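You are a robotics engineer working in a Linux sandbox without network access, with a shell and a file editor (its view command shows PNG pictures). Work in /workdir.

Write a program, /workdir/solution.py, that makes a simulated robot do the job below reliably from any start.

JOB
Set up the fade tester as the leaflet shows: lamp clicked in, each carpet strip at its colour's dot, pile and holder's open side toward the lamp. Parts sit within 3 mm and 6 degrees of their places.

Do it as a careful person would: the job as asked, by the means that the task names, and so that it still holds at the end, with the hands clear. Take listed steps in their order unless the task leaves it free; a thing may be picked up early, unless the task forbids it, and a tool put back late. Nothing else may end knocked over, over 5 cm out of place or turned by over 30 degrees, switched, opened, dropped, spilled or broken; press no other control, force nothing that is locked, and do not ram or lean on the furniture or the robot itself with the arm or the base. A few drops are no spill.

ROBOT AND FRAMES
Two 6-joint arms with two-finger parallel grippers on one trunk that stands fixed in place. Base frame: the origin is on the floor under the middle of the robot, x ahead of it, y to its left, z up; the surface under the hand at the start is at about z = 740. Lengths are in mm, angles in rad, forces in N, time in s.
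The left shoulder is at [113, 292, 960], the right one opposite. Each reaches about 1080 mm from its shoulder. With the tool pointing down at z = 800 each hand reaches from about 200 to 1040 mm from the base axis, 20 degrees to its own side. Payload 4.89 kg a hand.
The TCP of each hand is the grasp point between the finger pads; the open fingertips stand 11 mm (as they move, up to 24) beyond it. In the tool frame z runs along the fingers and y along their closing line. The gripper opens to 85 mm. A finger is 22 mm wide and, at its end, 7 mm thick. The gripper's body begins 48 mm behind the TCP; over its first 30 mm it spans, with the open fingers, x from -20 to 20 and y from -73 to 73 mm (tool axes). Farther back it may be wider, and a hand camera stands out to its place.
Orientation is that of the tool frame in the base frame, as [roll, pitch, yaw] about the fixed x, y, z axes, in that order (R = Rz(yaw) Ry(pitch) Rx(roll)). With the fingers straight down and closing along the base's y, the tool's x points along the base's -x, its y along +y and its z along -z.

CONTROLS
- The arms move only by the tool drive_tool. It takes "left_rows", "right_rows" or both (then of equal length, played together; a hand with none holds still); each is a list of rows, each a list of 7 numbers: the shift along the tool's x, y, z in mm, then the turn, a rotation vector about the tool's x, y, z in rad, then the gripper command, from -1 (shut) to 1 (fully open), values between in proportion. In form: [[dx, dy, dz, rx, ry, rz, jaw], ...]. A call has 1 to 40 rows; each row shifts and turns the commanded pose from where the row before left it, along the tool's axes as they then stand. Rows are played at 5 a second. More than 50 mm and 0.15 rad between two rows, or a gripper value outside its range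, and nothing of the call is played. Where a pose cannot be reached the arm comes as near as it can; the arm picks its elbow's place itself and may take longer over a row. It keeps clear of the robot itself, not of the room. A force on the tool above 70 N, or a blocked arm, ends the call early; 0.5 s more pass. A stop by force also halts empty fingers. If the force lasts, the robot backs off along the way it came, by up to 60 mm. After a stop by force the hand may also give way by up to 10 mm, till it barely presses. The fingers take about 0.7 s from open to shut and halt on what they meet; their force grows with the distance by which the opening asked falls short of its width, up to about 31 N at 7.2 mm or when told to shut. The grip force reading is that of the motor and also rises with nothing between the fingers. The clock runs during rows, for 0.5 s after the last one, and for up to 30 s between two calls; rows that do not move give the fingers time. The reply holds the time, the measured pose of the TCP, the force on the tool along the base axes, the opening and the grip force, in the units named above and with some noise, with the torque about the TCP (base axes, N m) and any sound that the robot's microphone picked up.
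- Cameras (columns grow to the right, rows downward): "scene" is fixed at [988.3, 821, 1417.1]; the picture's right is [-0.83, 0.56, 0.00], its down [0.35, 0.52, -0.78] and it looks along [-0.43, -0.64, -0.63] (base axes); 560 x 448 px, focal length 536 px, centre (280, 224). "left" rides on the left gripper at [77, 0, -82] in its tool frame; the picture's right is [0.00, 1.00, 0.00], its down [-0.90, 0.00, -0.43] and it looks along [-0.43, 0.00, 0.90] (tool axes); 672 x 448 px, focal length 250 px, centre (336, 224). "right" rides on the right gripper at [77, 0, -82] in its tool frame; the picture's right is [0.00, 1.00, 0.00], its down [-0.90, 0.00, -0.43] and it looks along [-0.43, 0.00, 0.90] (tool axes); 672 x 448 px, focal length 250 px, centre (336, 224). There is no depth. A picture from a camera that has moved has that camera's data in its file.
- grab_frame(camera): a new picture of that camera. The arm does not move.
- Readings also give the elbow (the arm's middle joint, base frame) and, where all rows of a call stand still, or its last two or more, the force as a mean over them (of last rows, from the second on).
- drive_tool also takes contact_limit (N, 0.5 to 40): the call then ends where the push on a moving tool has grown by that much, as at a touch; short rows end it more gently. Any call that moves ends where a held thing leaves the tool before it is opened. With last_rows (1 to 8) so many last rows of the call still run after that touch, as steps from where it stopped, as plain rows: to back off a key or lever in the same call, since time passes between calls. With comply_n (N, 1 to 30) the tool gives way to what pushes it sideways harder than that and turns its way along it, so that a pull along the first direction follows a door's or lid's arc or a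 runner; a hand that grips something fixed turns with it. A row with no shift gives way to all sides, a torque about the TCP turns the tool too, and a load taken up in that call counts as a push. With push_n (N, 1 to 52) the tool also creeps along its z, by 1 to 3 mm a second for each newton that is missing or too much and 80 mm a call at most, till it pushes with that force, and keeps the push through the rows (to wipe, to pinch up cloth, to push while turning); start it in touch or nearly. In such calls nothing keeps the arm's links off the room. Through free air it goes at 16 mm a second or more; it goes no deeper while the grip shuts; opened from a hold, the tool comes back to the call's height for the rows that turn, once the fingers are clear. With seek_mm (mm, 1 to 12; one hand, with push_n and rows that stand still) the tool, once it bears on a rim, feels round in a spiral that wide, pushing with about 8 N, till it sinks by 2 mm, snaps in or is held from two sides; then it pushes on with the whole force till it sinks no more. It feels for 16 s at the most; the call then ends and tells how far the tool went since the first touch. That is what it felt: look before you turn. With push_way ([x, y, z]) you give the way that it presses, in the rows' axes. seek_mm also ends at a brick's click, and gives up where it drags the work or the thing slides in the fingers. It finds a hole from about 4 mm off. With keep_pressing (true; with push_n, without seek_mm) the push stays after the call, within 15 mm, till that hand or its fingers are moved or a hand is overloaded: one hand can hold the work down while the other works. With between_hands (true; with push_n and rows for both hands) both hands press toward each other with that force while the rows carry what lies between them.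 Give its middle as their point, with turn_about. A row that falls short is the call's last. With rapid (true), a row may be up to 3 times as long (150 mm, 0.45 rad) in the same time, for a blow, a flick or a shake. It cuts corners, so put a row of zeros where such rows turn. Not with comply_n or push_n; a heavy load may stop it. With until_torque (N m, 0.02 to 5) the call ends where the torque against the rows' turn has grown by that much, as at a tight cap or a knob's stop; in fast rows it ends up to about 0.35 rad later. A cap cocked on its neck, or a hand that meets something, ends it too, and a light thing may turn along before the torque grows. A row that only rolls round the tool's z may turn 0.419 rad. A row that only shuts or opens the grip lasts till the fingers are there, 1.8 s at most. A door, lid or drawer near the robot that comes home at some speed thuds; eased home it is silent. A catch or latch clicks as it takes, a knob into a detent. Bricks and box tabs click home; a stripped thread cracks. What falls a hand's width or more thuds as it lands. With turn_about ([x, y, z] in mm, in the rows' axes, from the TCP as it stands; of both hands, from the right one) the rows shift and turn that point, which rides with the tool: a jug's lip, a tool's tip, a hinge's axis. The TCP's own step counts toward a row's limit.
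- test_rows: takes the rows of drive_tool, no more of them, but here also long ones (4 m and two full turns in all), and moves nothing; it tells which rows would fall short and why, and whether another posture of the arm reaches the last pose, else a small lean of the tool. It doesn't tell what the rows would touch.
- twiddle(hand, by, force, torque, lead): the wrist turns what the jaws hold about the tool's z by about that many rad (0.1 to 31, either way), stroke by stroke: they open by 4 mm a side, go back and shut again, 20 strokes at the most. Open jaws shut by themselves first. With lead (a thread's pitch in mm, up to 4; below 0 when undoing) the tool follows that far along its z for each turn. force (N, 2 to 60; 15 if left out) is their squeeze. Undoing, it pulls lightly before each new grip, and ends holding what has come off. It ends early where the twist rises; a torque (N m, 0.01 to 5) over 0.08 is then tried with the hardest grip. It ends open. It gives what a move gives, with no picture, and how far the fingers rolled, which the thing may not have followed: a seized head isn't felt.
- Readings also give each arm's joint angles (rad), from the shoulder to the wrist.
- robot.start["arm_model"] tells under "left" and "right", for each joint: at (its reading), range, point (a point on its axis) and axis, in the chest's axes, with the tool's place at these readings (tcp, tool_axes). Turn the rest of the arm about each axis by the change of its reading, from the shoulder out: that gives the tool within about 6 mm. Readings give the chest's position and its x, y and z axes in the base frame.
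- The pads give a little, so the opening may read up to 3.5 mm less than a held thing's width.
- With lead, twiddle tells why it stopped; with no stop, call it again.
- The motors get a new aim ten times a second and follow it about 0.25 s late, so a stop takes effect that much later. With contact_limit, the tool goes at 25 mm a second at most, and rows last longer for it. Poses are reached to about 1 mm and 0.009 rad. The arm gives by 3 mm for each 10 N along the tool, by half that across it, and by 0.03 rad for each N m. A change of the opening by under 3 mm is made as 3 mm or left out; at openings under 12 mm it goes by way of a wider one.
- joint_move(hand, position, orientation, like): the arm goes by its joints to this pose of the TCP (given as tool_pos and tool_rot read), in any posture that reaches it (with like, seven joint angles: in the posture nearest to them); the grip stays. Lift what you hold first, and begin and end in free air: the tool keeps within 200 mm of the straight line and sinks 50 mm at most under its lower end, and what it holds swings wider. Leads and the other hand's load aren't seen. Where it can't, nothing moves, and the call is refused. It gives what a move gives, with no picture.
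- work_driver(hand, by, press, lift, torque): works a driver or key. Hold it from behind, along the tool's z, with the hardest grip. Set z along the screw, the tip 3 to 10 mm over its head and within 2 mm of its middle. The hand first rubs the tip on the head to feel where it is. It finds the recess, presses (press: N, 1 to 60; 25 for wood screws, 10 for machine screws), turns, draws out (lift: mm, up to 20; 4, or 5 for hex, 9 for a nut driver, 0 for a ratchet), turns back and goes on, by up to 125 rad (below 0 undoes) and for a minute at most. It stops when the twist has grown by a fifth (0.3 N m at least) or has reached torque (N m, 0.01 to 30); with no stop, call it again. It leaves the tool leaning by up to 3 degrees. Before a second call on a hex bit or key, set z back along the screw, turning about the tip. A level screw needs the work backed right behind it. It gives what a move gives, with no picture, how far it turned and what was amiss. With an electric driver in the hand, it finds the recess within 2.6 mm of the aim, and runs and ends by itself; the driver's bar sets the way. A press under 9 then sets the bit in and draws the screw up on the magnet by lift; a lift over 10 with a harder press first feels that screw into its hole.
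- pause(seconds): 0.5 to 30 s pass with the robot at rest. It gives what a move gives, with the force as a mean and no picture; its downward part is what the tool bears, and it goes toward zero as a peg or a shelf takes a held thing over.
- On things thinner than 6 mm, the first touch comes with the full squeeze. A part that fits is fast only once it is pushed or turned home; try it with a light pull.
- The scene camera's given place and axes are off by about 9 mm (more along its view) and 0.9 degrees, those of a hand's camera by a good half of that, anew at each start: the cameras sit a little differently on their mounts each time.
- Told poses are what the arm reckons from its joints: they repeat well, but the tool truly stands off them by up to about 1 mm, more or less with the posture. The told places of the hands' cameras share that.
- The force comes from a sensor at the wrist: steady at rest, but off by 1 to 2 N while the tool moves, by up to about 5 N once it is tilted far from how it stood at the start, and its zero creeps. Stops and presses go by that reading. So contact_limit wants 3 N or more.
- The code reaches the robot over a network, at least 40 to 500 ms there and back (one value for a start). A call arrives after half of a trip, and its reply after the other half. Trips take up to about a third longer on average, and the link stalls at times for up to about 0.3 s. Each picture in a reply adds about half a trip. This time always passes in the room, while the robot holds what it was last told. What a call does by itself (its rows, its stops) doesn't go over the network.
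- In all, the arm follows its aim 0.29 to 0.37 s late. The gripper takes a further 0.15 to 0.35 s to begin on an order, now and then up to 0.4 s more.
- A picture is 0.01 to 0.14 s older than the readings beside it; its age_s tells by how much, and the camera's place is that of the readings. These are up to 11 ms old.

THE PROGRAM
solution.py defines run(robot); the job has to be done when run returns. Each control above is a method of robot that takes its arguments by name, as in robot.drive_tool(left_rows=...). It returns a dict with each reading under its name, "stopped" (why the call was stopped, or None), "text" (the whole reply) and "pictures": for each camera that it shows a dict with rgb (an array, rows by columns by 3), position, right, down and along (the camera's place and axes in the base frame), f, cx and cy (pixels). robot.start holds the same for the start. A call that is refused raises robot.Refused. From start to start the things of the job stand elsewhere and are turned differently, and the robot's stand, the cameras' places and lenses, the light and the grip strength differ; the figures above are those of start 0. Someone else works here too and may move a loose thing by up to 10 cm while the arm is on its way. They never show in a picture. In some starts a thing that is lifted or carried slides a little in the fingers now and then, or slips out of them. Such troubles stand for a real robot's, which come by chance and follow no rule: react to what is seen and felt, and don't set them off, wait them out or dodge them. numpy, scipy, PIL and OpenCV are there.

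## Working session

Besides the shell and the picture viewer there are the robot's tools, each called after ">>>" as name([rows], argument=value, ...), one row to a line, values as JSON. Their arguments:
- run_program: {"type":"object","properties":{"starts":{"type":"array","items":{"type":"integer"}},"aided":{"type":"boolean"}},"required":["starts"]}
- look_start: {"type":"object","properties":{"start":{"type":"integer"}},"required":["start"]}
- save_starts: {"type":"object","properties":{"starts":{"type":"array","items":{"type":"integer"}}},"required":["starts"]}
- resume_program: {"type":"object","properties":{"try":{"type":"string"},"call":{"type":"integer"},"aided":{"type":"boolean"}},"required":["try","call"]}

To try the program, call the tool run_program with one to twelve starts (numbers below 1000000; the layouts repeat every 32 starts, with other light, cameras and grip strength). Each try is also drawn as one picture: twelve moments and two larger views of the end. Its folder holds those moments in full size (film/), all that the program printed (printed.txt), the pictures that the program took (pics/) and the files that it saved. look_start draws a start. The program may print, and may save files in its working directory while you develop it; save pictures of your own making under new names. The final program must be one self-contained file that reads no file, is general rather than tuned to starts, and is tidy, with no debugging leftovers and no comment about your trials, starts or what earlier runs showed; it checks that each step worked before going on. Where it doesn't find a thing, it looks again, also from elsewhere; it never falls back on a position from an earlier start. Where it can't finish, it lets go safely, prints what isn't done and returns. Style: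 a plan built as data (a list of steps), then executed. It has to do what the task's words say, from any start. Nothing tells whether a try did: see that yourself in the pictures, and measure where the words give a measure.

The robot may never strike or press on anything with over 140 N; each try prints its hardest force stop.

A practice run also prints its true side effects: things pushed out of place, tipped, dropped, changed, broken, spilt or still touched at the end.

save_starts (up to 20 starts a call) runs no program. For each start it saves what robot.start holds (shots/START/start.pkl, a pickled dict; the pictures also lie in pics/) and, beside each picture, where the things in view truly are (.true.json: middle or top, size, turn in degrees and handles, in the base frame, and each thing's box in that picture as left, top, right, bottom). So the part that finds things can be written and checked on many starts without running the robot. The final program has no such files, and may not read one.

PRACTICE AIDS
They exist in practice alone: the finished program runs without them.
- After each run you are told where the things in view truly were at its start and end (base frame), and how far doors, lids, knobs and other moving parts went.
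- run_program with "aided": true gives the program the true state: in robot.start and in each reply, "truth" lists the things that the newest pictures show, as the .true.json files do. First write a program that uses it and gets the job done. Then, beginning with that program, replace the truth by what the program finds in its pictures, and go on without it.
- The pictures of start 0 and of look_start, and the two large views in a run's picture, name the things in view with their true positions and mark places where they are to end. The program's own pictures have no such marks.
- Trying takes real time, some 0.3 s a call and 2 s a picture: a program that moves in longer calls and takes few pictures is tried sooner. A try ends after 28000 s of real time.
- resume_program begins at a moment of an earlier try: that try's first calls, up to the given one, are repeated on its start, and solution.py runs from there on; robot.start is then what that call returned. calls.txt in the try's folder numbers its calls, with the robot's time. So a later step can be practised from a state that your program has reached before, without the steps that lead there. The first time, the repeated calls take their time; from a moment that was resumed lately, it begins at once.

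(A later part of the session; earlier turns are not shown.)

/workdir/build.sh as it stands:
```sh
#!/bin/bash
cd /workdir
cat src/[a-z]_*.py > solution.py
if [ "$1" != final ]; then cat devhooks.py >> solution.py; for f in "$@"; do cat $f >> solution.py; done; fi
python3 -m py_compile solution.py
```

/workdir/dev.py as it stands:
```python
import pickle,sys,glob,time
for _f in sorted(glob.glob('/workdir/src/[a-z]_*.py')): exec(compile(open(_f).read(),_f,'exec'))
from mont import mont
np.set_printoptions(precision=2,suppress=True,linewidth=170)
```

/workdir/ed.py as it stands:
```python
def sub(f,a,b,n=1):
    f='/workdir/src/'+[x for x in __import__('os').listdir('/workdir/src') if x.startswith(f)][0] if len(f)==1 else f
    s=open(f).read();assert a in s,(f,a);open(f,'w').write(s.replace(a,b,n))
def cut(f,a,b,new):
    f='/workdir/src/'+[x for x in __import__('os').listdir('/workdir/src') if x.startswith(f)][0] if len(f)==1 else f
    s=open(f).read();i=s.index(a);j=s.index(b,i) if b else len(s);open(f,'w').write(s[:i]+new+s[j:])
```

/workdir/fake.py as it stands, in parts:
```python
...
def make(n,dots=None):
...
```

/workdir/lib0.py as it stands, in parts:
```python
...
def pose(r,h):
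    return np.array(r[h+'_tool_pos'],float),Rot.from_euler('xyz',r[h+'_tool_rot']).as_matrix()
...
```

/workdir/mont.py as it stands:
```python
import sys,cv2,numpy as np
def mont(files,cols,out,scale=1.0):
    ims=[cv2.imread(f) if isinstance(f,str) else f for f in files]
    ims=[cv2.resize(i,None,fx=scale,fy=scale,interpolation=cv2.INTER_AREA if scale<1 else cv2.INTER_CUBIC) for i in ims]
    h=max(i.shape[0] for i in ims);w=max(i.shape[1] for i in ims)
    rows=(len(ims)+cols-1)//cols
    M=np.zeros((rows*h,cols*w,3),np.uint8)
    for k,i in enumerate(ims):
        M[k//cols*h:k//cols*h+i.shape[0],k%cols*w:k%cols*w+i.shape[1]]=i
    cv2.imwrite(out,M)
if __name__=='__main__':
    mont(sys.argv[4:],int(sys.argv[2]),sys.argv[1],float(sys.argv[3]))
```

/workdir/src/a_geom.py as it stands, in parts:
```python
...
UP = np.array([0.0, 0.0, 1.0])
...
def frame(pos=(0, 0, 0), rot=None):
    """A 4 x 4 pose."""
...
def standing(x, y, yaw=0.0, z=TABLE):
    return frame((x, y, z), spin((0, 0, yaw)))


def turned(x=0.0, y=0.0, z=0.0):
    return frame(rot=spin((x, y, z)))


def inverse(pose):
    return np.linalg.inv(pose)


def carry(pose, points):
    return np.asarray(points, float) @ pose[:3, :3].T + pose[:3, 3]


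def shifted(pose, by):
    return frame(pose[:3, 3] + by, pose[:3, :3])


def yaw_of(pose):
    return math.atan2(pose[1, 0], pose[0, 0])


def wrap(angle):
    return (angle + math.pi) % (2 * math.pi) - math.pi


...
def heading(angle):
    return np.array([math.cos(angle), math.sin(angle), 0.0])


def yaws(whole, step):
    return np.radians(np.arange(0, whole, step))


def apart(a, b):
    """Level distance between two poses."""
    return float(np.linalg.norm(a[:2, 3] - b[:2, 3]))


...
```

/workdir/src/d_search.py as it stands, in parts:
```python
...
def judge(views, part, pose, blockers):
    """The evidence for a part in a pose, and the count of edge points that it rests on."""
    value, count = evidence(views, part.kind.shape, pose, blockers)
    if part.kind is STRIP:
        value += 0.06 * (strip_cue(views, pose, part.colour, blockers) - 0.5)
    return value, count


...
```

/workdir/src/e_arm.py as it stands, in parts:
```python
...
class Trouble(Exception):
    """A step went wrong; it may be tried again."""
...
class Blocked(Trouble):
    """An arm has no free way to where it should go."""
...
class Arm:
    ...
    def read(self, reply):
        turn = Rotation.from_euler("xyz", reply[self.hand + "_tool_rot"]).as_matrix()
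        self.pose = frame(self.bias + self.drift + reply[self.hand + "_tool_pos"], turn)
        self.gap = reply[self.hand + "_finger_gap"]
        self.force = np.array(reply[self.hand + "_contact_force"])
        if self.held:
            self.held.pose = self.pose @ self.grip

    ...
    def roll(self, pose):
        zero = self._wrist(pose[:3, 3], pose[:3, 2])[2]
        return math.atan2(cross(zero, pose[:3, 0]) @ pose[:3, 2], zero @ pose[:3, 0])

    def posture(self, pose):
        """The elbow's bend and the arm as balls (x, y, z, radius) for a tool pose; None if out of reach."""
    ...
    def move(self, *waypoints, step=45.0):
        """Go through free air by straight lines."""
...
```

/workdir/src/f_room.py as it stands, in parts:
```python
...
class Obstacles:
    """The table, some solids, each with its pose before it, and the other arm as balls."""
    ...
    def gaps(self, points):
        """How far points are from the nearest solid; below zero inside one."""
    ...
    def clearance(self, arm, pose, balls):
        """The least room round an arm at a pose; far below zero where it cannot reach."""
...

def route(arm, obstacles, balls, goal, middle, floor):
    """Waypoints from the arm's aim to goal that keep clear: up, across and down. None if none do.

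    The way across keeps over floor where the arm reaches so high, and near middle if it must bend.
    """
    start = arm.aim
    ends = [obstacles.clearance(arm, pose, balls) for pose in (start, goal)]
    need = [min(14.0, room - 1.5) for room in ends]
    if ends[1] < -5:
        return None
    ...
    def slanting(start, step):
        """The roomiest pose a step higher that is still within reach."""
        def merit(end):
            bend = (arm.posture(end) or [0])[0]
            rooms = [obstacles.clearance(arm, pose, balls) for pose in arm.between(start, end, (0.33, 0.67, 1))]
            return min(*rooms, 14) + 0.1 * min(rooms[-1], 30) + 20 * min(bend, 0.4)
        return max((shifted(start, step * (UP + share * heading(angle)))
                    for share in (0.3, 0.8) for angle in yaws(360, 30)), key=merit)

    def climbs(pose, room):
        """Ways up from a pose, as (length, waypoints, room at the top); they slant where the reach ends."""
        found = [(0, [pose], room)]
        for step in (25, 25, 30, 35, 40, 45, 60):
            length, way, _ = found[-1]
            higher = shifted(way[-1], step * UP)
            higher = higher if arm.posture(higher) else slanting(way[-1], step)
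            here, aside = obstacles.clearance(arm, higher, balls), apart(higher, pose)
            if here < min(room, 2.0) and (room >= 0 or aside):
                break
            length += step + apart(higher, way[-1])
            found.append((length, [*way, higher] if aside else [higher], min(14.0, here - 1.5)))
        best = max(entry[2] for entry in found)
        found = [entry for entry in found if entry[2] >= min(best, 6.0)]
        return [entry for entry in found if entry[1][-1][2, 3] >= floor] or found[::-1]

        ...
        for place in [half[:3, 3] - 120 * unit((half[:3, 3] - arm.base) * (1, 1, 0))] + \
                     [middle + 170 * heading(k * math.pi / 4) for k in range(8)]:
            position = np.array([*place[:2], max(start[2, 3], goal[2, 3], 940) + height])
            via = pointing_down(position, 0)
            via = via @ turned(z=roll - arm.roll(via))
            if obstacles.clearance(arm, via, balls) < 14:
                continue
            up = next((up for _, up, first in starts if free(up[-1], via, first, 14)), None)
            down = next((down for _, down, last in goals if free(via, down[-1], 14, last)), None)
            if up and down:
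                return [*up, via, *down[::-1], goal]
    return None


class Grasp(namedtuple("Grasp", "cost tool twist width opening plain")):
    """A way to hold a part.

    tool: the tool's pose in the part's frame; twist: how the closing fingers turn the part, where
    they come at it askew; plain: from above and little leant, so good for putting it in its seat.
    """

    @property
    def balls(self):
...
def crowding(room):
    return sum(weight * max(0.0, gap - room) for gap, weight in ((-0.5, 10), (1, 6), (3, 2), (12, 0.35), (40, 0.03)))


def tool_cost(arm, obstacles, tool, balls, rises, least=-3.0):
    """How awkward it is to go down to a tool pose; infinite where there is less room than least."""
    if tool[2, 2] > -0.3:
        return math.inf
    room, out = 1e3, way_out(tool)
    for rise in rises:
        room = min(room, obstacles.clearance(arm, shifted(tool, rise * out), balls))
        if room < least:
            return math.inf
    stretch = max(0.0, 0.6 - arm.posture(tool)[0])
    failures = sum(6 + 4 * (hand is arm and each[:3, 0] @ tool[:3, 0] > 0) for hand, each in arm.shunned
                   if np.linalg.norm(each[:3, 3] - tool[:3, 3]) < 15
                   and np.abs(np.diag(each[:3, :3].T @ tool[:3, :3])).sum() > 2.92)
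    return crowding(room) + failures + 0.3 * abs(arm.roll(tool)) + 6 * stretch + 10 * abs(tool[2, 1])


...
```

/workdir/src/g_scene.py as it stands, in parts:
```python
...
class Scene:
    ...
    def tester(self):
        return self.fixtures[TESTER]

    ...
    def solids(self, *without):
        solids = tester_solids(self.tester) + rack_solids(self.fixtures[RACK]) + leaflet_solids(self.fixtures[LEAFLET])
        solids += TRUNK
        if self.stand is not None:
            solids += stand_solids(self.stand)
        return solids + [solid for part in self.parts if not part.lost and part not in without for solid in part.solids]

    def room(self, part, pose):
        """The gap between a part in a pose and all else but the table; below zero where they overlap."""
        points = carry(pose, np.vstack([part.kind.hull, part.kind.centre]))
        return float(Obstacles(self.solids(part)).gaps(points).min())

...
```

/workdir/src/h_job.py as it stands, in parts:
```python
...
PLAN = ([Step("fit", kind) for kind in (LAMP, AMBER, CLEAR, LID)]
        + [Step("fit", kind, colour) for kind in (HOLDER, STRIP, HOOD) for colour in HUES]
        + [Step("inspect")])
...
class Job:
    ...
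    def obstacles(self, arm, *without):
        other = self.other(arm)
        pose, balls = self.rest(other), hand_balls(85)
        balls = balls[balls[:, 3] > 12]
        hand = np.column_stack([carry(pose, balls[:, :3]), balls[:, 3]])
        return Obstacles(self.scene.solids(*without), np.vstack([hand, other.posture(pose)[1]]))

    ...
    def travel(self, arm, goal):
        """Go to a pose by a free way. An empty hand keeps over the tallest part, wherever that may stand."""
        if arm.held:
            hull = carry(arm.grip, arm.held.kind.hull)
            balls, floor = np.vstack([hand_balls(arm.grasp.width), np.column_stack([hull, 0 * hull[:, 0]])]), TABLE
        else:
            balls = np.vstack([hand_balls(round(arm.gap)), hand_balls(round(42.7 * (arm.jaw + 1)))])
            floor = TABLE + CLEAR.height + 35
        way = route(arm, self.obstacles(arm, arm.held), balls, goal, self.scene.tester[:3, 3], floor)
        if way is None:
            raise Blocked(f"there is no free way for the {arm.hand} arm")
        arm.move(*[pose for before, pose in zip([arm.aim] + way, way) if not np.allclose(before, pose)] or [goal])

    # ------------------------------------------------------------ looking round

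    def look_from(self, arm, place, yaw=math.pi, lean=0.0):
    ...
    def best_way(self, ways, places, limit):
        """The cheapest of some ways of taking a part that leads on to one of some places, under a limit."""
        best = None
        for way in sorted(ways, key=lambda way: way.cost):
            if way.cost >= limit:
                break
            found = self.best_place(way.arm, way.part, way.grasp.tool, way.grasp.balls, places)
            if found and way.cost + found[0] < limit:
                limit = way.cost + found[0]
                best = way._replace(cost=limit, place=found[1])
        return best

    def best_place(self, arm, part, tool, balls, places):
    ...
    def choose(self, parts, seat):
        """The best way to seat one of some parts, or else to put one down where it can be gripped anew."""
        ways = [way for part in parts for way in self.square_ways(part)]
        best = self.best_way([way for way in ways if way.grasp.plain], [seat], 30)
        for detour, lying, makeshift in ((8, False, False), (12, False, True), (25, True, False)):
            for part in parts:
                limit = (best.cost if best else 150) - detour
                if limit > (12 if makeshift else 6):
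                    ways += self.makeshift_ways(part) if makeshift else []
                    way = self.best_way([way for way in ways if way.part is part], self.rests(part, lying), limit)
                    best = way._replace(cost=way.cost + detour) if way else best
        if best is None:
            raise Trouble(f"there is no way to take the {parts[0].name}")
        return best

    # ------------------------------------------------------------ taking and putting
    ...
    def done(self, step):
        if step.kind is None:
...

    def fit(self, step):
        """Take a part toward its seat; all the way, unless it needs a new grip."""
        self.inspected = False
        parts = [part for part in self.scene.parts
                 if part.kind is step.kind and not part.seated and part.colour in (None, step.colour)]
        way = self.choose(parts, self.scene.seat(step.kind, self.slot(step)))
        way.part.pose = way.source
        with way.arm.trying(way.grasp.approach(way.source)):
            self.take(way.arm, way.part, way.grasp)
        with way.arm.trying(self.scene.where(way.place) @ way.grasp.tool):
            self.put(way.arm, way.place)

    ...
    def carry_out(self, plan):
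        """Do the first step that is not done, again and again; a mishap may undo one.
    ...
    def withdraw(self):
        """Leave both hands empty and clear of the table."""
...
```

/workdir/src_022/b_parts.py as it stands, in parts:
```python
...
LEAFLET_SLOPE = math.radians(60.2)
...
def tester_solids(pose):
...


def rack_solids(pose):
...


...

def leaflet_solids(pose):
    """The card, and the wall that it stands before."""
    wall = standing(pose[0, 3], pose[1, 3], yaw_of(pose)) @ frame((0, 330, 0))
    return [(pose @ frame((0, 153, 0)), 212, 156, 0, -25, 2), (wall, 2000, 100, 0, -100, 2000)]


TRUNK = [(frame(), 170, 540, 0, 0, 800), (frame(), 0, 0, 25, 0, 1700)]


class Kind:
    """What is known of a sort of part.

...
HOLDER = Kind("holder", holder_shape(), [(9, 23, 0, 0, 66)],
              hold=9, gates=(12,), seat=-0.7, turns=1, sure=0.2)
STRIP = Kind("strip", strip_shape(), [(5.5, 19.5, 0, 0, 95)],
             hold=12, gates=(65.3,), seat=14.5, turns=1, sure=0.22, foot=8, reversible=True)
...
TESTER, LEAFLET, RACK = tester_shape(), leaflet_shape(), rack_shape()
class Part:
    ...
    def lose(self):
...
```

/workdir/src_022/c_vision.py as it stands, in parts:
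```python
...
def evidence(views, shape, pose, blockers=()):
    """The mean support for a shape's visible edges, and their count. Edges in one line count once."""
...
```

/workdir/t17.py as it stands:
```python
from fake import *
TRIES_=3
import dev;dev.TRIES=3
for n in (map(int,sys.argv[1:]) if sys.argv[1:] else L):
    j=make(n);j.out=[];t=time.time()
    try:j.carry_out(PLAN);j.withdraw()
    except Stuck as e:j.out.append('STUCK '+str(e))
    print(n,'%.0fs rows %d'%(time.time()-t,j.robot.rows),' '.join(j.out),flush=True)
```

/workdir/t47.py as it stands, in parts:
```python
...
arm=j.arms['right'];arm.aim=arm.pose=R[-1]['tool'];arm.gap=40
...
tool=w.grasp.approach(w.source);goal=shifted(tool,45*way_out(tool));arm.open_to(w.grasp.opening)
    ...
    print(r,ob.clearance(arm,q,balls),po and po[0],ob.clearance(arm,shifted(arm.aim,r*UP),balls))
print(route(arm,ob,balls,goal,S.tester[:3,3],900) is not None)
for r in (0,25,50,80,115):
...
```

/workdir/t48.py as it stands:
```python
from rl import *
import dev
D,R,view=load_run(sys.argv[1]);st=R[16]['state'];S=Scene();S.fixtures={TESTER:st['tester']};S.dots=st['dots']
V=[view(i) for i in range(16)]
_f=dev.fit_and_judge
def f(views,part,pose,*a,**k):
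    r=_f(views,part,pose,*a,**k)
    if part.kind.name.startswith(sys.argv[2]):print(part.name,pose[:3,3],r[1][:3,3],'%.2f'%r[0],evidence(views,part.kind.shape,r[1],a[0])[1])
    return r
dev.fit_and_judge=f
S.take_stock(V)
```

```bash
cd /workdir; python3 - <<'E'
from ed import *
import re
cut('b','def leaflet_solids','TRUNK =','''def leaflet_solids(pose):
    return [(pose @ frame((0, 153, 0)), 212, 156, 0, -25, 2)]


def wall_solids(leaflet, tester):
    """The wall that the leaflet stands before, more or less askew. It runs along a diagonal of the tester."""
    askew = np.clip(wrap(4 * (yaw_of(leaflet) - yaw_of(tester)) - math.pi) / 4, -0.3, 0.3)
    return [(standing(*leaflet[:2, 3], yaw_of(leaflet) - askew) @ frame((0, 330, 0)), 2000, 100, 0, -100, 2000)]


''')
sub('g','''        solids = tester_solids(self.tester) + rack_solids(self.fixtures[RACK]) + leaflet_solids(self.fixtures[LEAFLET])
        solids += TRUNK
''','''        solids = tester_solids(self.tester) + rack_solids(self.fixtures[RACK]) + leaflet_solids(self.fixtures[LEAFLET])
        solids += wall_solids(self.fixtures[LEAFLET], self.tester) + TRUNK
''')
f='/workdir/src/f_room.py';s=open(f).read();i=s.index('def route(');j=s.index('class Grasp(')
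r=s[i:j].replace('middle, floor):','middle, floor, margin):').replace('14.0','margin').replace(', 14)',', margin)').replace('< 14:','< margin:').replace(', 14, last)',', margin, last)')
r=r.replace('that keep clear: up,','that keep a margin: up,').replace('min(best, 6.0)','min(best, margin / 2 - 1)')
r=r.replace('''        wanted = np.minimum(margin, np.minimum(first + 0.1 * length * shares, last + 0.1 * length * (1 - shares)))''','''        wanted = np.minimum(margin, np.minimum(first + 0.1 * length * shares, last + 0.1 * length * (1 - shares)))''')
open(f,'w').write(s[:i]+r+s[j:]);print([l for l in r.split('\n') if '14' in l or 'margin' in l])
cut('h','        way = route(arm','        arm.move(*[pose for before','''        obstacles = self.obstacles(arm, arm.held)
        ways = (route(arm, obstacles, balls, goal, self.scene.tester[:3, 3], floor, margin) for margin in (14, 5))
        way = next(filter(None, ways), None)
        if way is None:
            raise Blocked(f"there is no free way for the {arm.hand} arm")
''')
cut('f','    failures = sum(6','    return crowding(room) + failures','''    failures = 0
    for hand, each in arm.shunned:
        away, alike = np.linalg.norm(each[:3, 3] - tool[:3, 3]), np.abs(np.diag(each[:3, :3].T @ tool[:3, :3])).sum()
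        failures += 2 * (hand is arm and away < 40)
        if away < 15 and alike > 2.92:
            failures += 6 + 2 * (hand is arm and each[:3, 0] @ tool[:3, 0] > 0)
''')
sub('d','''    value, count = evidence(views, part.kind.shape, pose, blockers)
    if part.kind is STRIP:''','''    value, count = evidence(views, part.kind.shape, pose, blockers)
    value *= min(1.0, count / (25 * len(views)))
    if part.kind is STRIP:''')
sub('h','''        if best is None:
            raise Trouble(f"there is no way to take the {parts[0].name}")
        return best
''','''        return best
''')
sub('h','''or else to put one down where it can be gripped anew."""''','''or else to put one down for a new grip. May be None."""''')
sub('h','''        way.part.pose = way.source
''','''        if way is None:
            for part in parts:
                part.lose()
            raise Trouble(f"there is no way to take the {parts[0].name} where it seems to be")
        way.part.pose = way.source
''')
E
./build.sh; awk 'length>120{print FILENAME": "FNR": "$0}' src/*.py; sed -i 's/900) is not None/900,14) is not None/' t47.py; python3 t47.py 2>&1| sed -n 12,13p;  python3 t48.py 24/13 clear | tail -2; grep -n "leaflet_solids" *.py | grep -v solution | grep -v good_
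```

```text
['def route(arm, obstacles, balls, goal, middle, floor, margin):', '    """Waypoints from the arm\'s aim to goal that keep a margin: up, across and down. None if none do.', '    need = [min(margin, room - 1.5) for room in ends]', '        wanted = np.minimum(margin, np.minimum(first + 0.1 * length * shares, last + 0.1 * length * (1 - shares)))', '            return min(*rooms, margin) + 0.1 * min(rooms[-1], 30) + 20 * min(bend, 0.4)', '            found.append((length, [*way, higher] if aside else [higher], min(margin, here - 1.5)))', '        found = [entry for entry in found if entry[2] >= min(best, margin / 2 - 1)]', '            if obstacles.clearance(arm, via, balls) < margin:', '            up = next((up for _, up, first in starts if free(up[-1], via, first, margin)), None)', '            down = next((down for _, down, last in goals if free(via, down[-1], margin, last)), None)']
True
[22, 17, 18, 30, 46, 65, 76, 75, 69, 55, 45, 33, 25, 22, 19]
clear sleeve [ 384.07 -187.64  740.  ] [ 384.1  -189.27  739.97] 0.07 734
clear sleeve [1174.07 -161.64  740.  ] [1173.6  -162.33  740.  ] 0.02 21
fake.py:24:    while n not in LEAF and min(Obstacles(leaflet_solids(S.fixtures[LEAFLET])).gaps(carry(p.pose,p.kind.hull)).min() for p in S.parts)<20:S.fixtures[LEAFLET]=shifted(S.fixtures[LEAFLET],10*heading(a+np.pi/2))
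```

```bash
cd /workdir; cat > t50.py <<'E'
# synthetic layouts: t50.py SEED COUNT ; parts jittered up to 100 mm, leaflet re-drawn
from fake import *
import dev,io,contextlib
dev.TRIES=5
def fl(self):
    for p in self.scene.parts:p.lost=False
Job.find_lost=fl
def synth(seed):
    rs=np.random.RandomState(seed);n=rs.choice([2,7,11,20]) if rs.rand()<.3 else rs.randint(24);j=make(n);S=j.scene;T=S.tester
    ty=yaw_of(T);tab=standing(*T[:2,3],math.pi if abs(ty)>.3 else -.75*math.pi)
    for _ in range(200):
        old=S.fixtures[LEAFLET];S.fixtures[LEAFLET]=tab@standing(rs.uniform(-115,115),rs.uniform(135,222),np.radians(rs.uniform(-15,15)),0)@turned(x=LEAFLET_SLOPE)
        O=Obstacles(leaflet_solids(S.fixtures[LEAFLET]))
        if min(O.gaps(carry(p.pose,p.kind.hull)).min() for p in S.parts)>15 and O.gaps(T[None,:3,3]-30*UP)[0]>115:break
        S.fixtures[LEAFLET]=old
    for p in S.parts:
        if p.kind.foot:continue
        for _ in range(50):
            q=standing(*(p.pose[:2,3]+rs.uniform(0,80)*heading(rs.uniform(0,7))[:2]),rs.uniform(0,7));l=carry(inverse(tab),q[:3,3])
            if S.room(p,q)>12 and -270<l[1]<230 and abs(l[0])<390 and apart(q,T)<425 and q[0,3]>270:p.pose=q;break
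    j.out=[];return n,j
if __name__=='__main__':
  for seed in range(int(sys.argv[1]),int(sys.argv[1])+int(sys.argv[2])):
    n,j=synth(seed);t=time.time();f=io.StringIO();ok=True
    with contextlib.redirect_stdout(f):
        try:j.carry_out(PLAN);j.withdraw()
        except Stuck as e:ok=False
    o=f.getvalue().split('\n')
    print('ok  ' if ok else 'FAIL',seed,n,'%.0fs'%(time.time()-t),'stages',sum('STAGE' in x for x in j.out),'X',sum('X' in x for x in j.out),len(o)-1,o[0][:90],flush=True)
E
python3 t50.py 0 22 > o1.txt 2>&1 & python3 t50.py 100 22 > o2.txt 2>&1 & sleep 570; cat o1.txt o2.txt | grep -v " 0 $"; cat o1.txt o2.txt | wc -l
```

```text
FAIL 14 12 29s stages 0 X 0 3 At the holder at the yellow dot: there is no way to take the holder where it seems to be.
FAIL 15 12 32s stages 0 X 1 1 At the holder at the yellow dot: there is no free way for the left arm.
44
```

```bash
cd /workdir; cat > t51.py <<'E'
from t50 import *
from rl import six
for seed in map(int,sys.argv[1:]):
    n,j=synth(seed);S=j.scene
    try:j.carry_out(PLAN)
    except Stuck as e:print(e)
    print(seed,' '.join(j.out))
    for p in S.parts:
        if p.kind is HOLDER and not p.seated:print('  ',p.pose[:2,3],'yaw %.0f'%np.degrees(yaw_of(p.pose)),'from bases',[round(apart(p.pose,frame(a.base))) for a in j.arms.values()],'room',round(S.room(p,p.pose)),'in leaflet',carry(inverse(standing(*S.fixtures[LEAFLET][:2,3],yaw_of(S.fixtures[LEAFLET]))),p.pose[:3,3]))
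E
python3 t51.py 14 & python3 t51.py 15; wait; python3 - <<'E'
from fake import *
d=[]
for n in L:
    j=make(n);d.append(max(min(apart(p.pose,frame(a.base)) for a in j.arms.values()) for p in j.scene.parts))
print(np.sort(d).round())
E
```

```text
At the holder at the yellow dot: there is no way to take the holder where it seems to be.
At the holder at the yellow dot: there is no way to take the holder where it seems to be.
At the holder at the yellow dot: there is no way to take the holder where it seems to be.
the holder at the yellow dot failed 5 times
14 lamp:r ambe:r clea:r lamp:r hold:l10 hold:l10 hold:l
   [1040.  -48.] yaw 56 from bases [1086, 1048] room 21 in leaflet [-165.76  115.07    0.  ]
At the holder at the yellow dot: there is no free way for the left arm.
the holder at the yellow dot failed 5 times
15 lamp:r ambe:r clea:r lamp:r hold:l10 hold:l10 hold:l10 hold:l52nX
   [1008.56   -6.57] yaw 37 from bases [1040, 1035] room 47 in leaflet [-217.95  122.43   -4.35]
[ 813.  859.  898.  914.  921.  922.  922.  926.  935.  936.  937.  943.  947.  949.  961.  974.  983.  987.  990.  990. 1009. 1043. 1046. 1048.]
```

```bash
cd /workdir; cat > t52.py <<'E'
from t50 import *
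from rl import six
_r=dev.route;done=[]
def r2(arm,ob,balls,goal,middle,floor,margin):
    w=_r(arm,ob,balls,goal,middle,floor,margin)
    if w is None and margin==5 and not done:
        done.append(1);s=arm.aim;print('held',arm.held and arm.held.name,'start',s[:3,3],s[:3,2],'roll',arm.roll(s),'bend',(arm.posture(s) or [None])[0],'goal',goal[:3,3],goal[:3,2])
        for r in (-30,-15,0,25,50,80,115):print(r,round(ob.clearance(arm,shifted(s,r*UP),balls),1),round(ob.clearance(arm,shifted(goal,r*UP),balls),1))
        for a in yaws(360,45):print(round(np.degrees(a)),[round(ob.clearance(arm,shifted(s,d*heading(a)),balls)) for d in (10,20,40,80)])
    return w
dev.route=r2
n,j=synth(int(sys.argv[1]))
try:j.carry_out(PLAN)
except Stuck as e:print(e)
E
python3 t52.py 15
```

```text
held holder start [1003.46   36.66  822.93] [ 0.33 -0.81 -0.49] roll 0.2874882474815017 bend 0.42037466834596227 goal [ 576.59 -129.6   823.07] [ 0.69 -0.4  -0.61]
-30 2.2 0.0
-15 14.7 15.0
0 14.7 30.0
25 16.7 40.7
50 11.6 59.1
80 4.4 85.7
115 -0.5 117.0
0 [20, -1000, -1000, -1000]
45 [25, 32, -1000, -1000]
90 [23, 32, -1000, -1000]
135 [17, 18, 13, -1000]
180 [10, 6, -7, -22]
225 [5, -5, -20, -28]
270 [7, -2, -18, -1000]
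315 [13, -1000, -1000, -1000]
At the holder at the yellow dot: there is no free way for the left arm.
the holder at the yellow dot failed 5 times
```

```bash
cd /workdir; python3 - <<'E'
from ed import *
cut('f','    def climbs(pose, room):','        best = max(entry[2] for entry in found)','''    def climbs(pose, room):
        """Ways up from a pose, as (length, waypoints, room at the top); they slant where room or reach ends."""
        found = [(0, [pose], room)]
        for step in (25, 25, 30, 35, 40, 45, 60):
            length, way, before = found[-1]
            higher = shifted(way[-1], step * UP)
            if obstacles.clearance(arm, higher, balls) < (before if before >= 0 else -100):
                higher = slanting(way[-1], step)
            here, aside = obstacles.clearance(arm, higher, balls), apart(higher, pose)
            if aside and here < min(room, 2.0):
                break
            length += step + apart(higher, way[-1])
            found.append((length, [*way, higher] if aside else [higher], min(margin, here - 1.5)))
''')
sub('f','for share in (0.3, 0.8) for angle','for share in (0.3, 0.8, 1.5) for angle')
E
python3 t52.py 15 | tail -2 & python3 t45.py | sed -n 12,13p | cut -c1-80; wait
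```

```text
Traceback (most recent call last):
  File "/workdir/t45.py", line 18, in <module>
    print(route(arm,ob,balls,goal,S.tester[:3,3],TABLE))
          ~~~~~^^^^^^^^^^^^^^^^^^^^^^^^^^^^^^^^^^^^^^^^
TypeError: route() missing 1 required positional argument: 'margin'
```

```bash
cd /workdir; python3 - <<'E'
from ed import *
sub('f','if aside and here < min(room, 2.0):','if here < min(room, 2.0) and (room >= 0 or aside):')
E
sed -i 's/,TABLE))$/,TABLE,14) is not None)/' t45.py; python3 t45.py | sed -n 12p; python3 t52.py 15 | tail -1; (python3 t17.py 0 1 2 3 4 5 6 7 8 9 10 11 > o17a.txt 2>&1; python3 t50.py 200 10 > o1.txt 2>&1 ) & (python3 t17.py 12 13 14 15 16 17 18 19 20 21 22 23 > o17b.txt 2>&1;  python3 t50.py 300 10 > o2.txt 2>&1) & sleep 520; cat o17a.txt o17b.txt | awk '{printf "%s:%s/%s%s ", $1,$2,$4,($NF=="views4"?"":" !!"$0)}'; echo; cat o1.txt o2.txt | grep -v " 0 $"; cat o1.txt o2.txt | wc -l
```

```text
True
0:21s/1197 1:24s/1348 2:20s/1064 3:22s/1257 4:22s/1318 5:20s/1221 6:21s/1326 7:21s/1198 8:23s/1240 9:25s/1367 10:22s/1318 11:19s/1132 12:31s/1424 13:23s/1162 14:24s/1273 15:22s/1216 16:23s/1346 17:21s/1268 18:21s/1364 19:23s/1351 20:20s/1118 21:27s/1343 22:22s/1021 23:24s/1249 
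20
```

```bash
cd /workdir; ./build.sh; rm -rf src_025; cp -r src src_025
```

```text
(no output)
```

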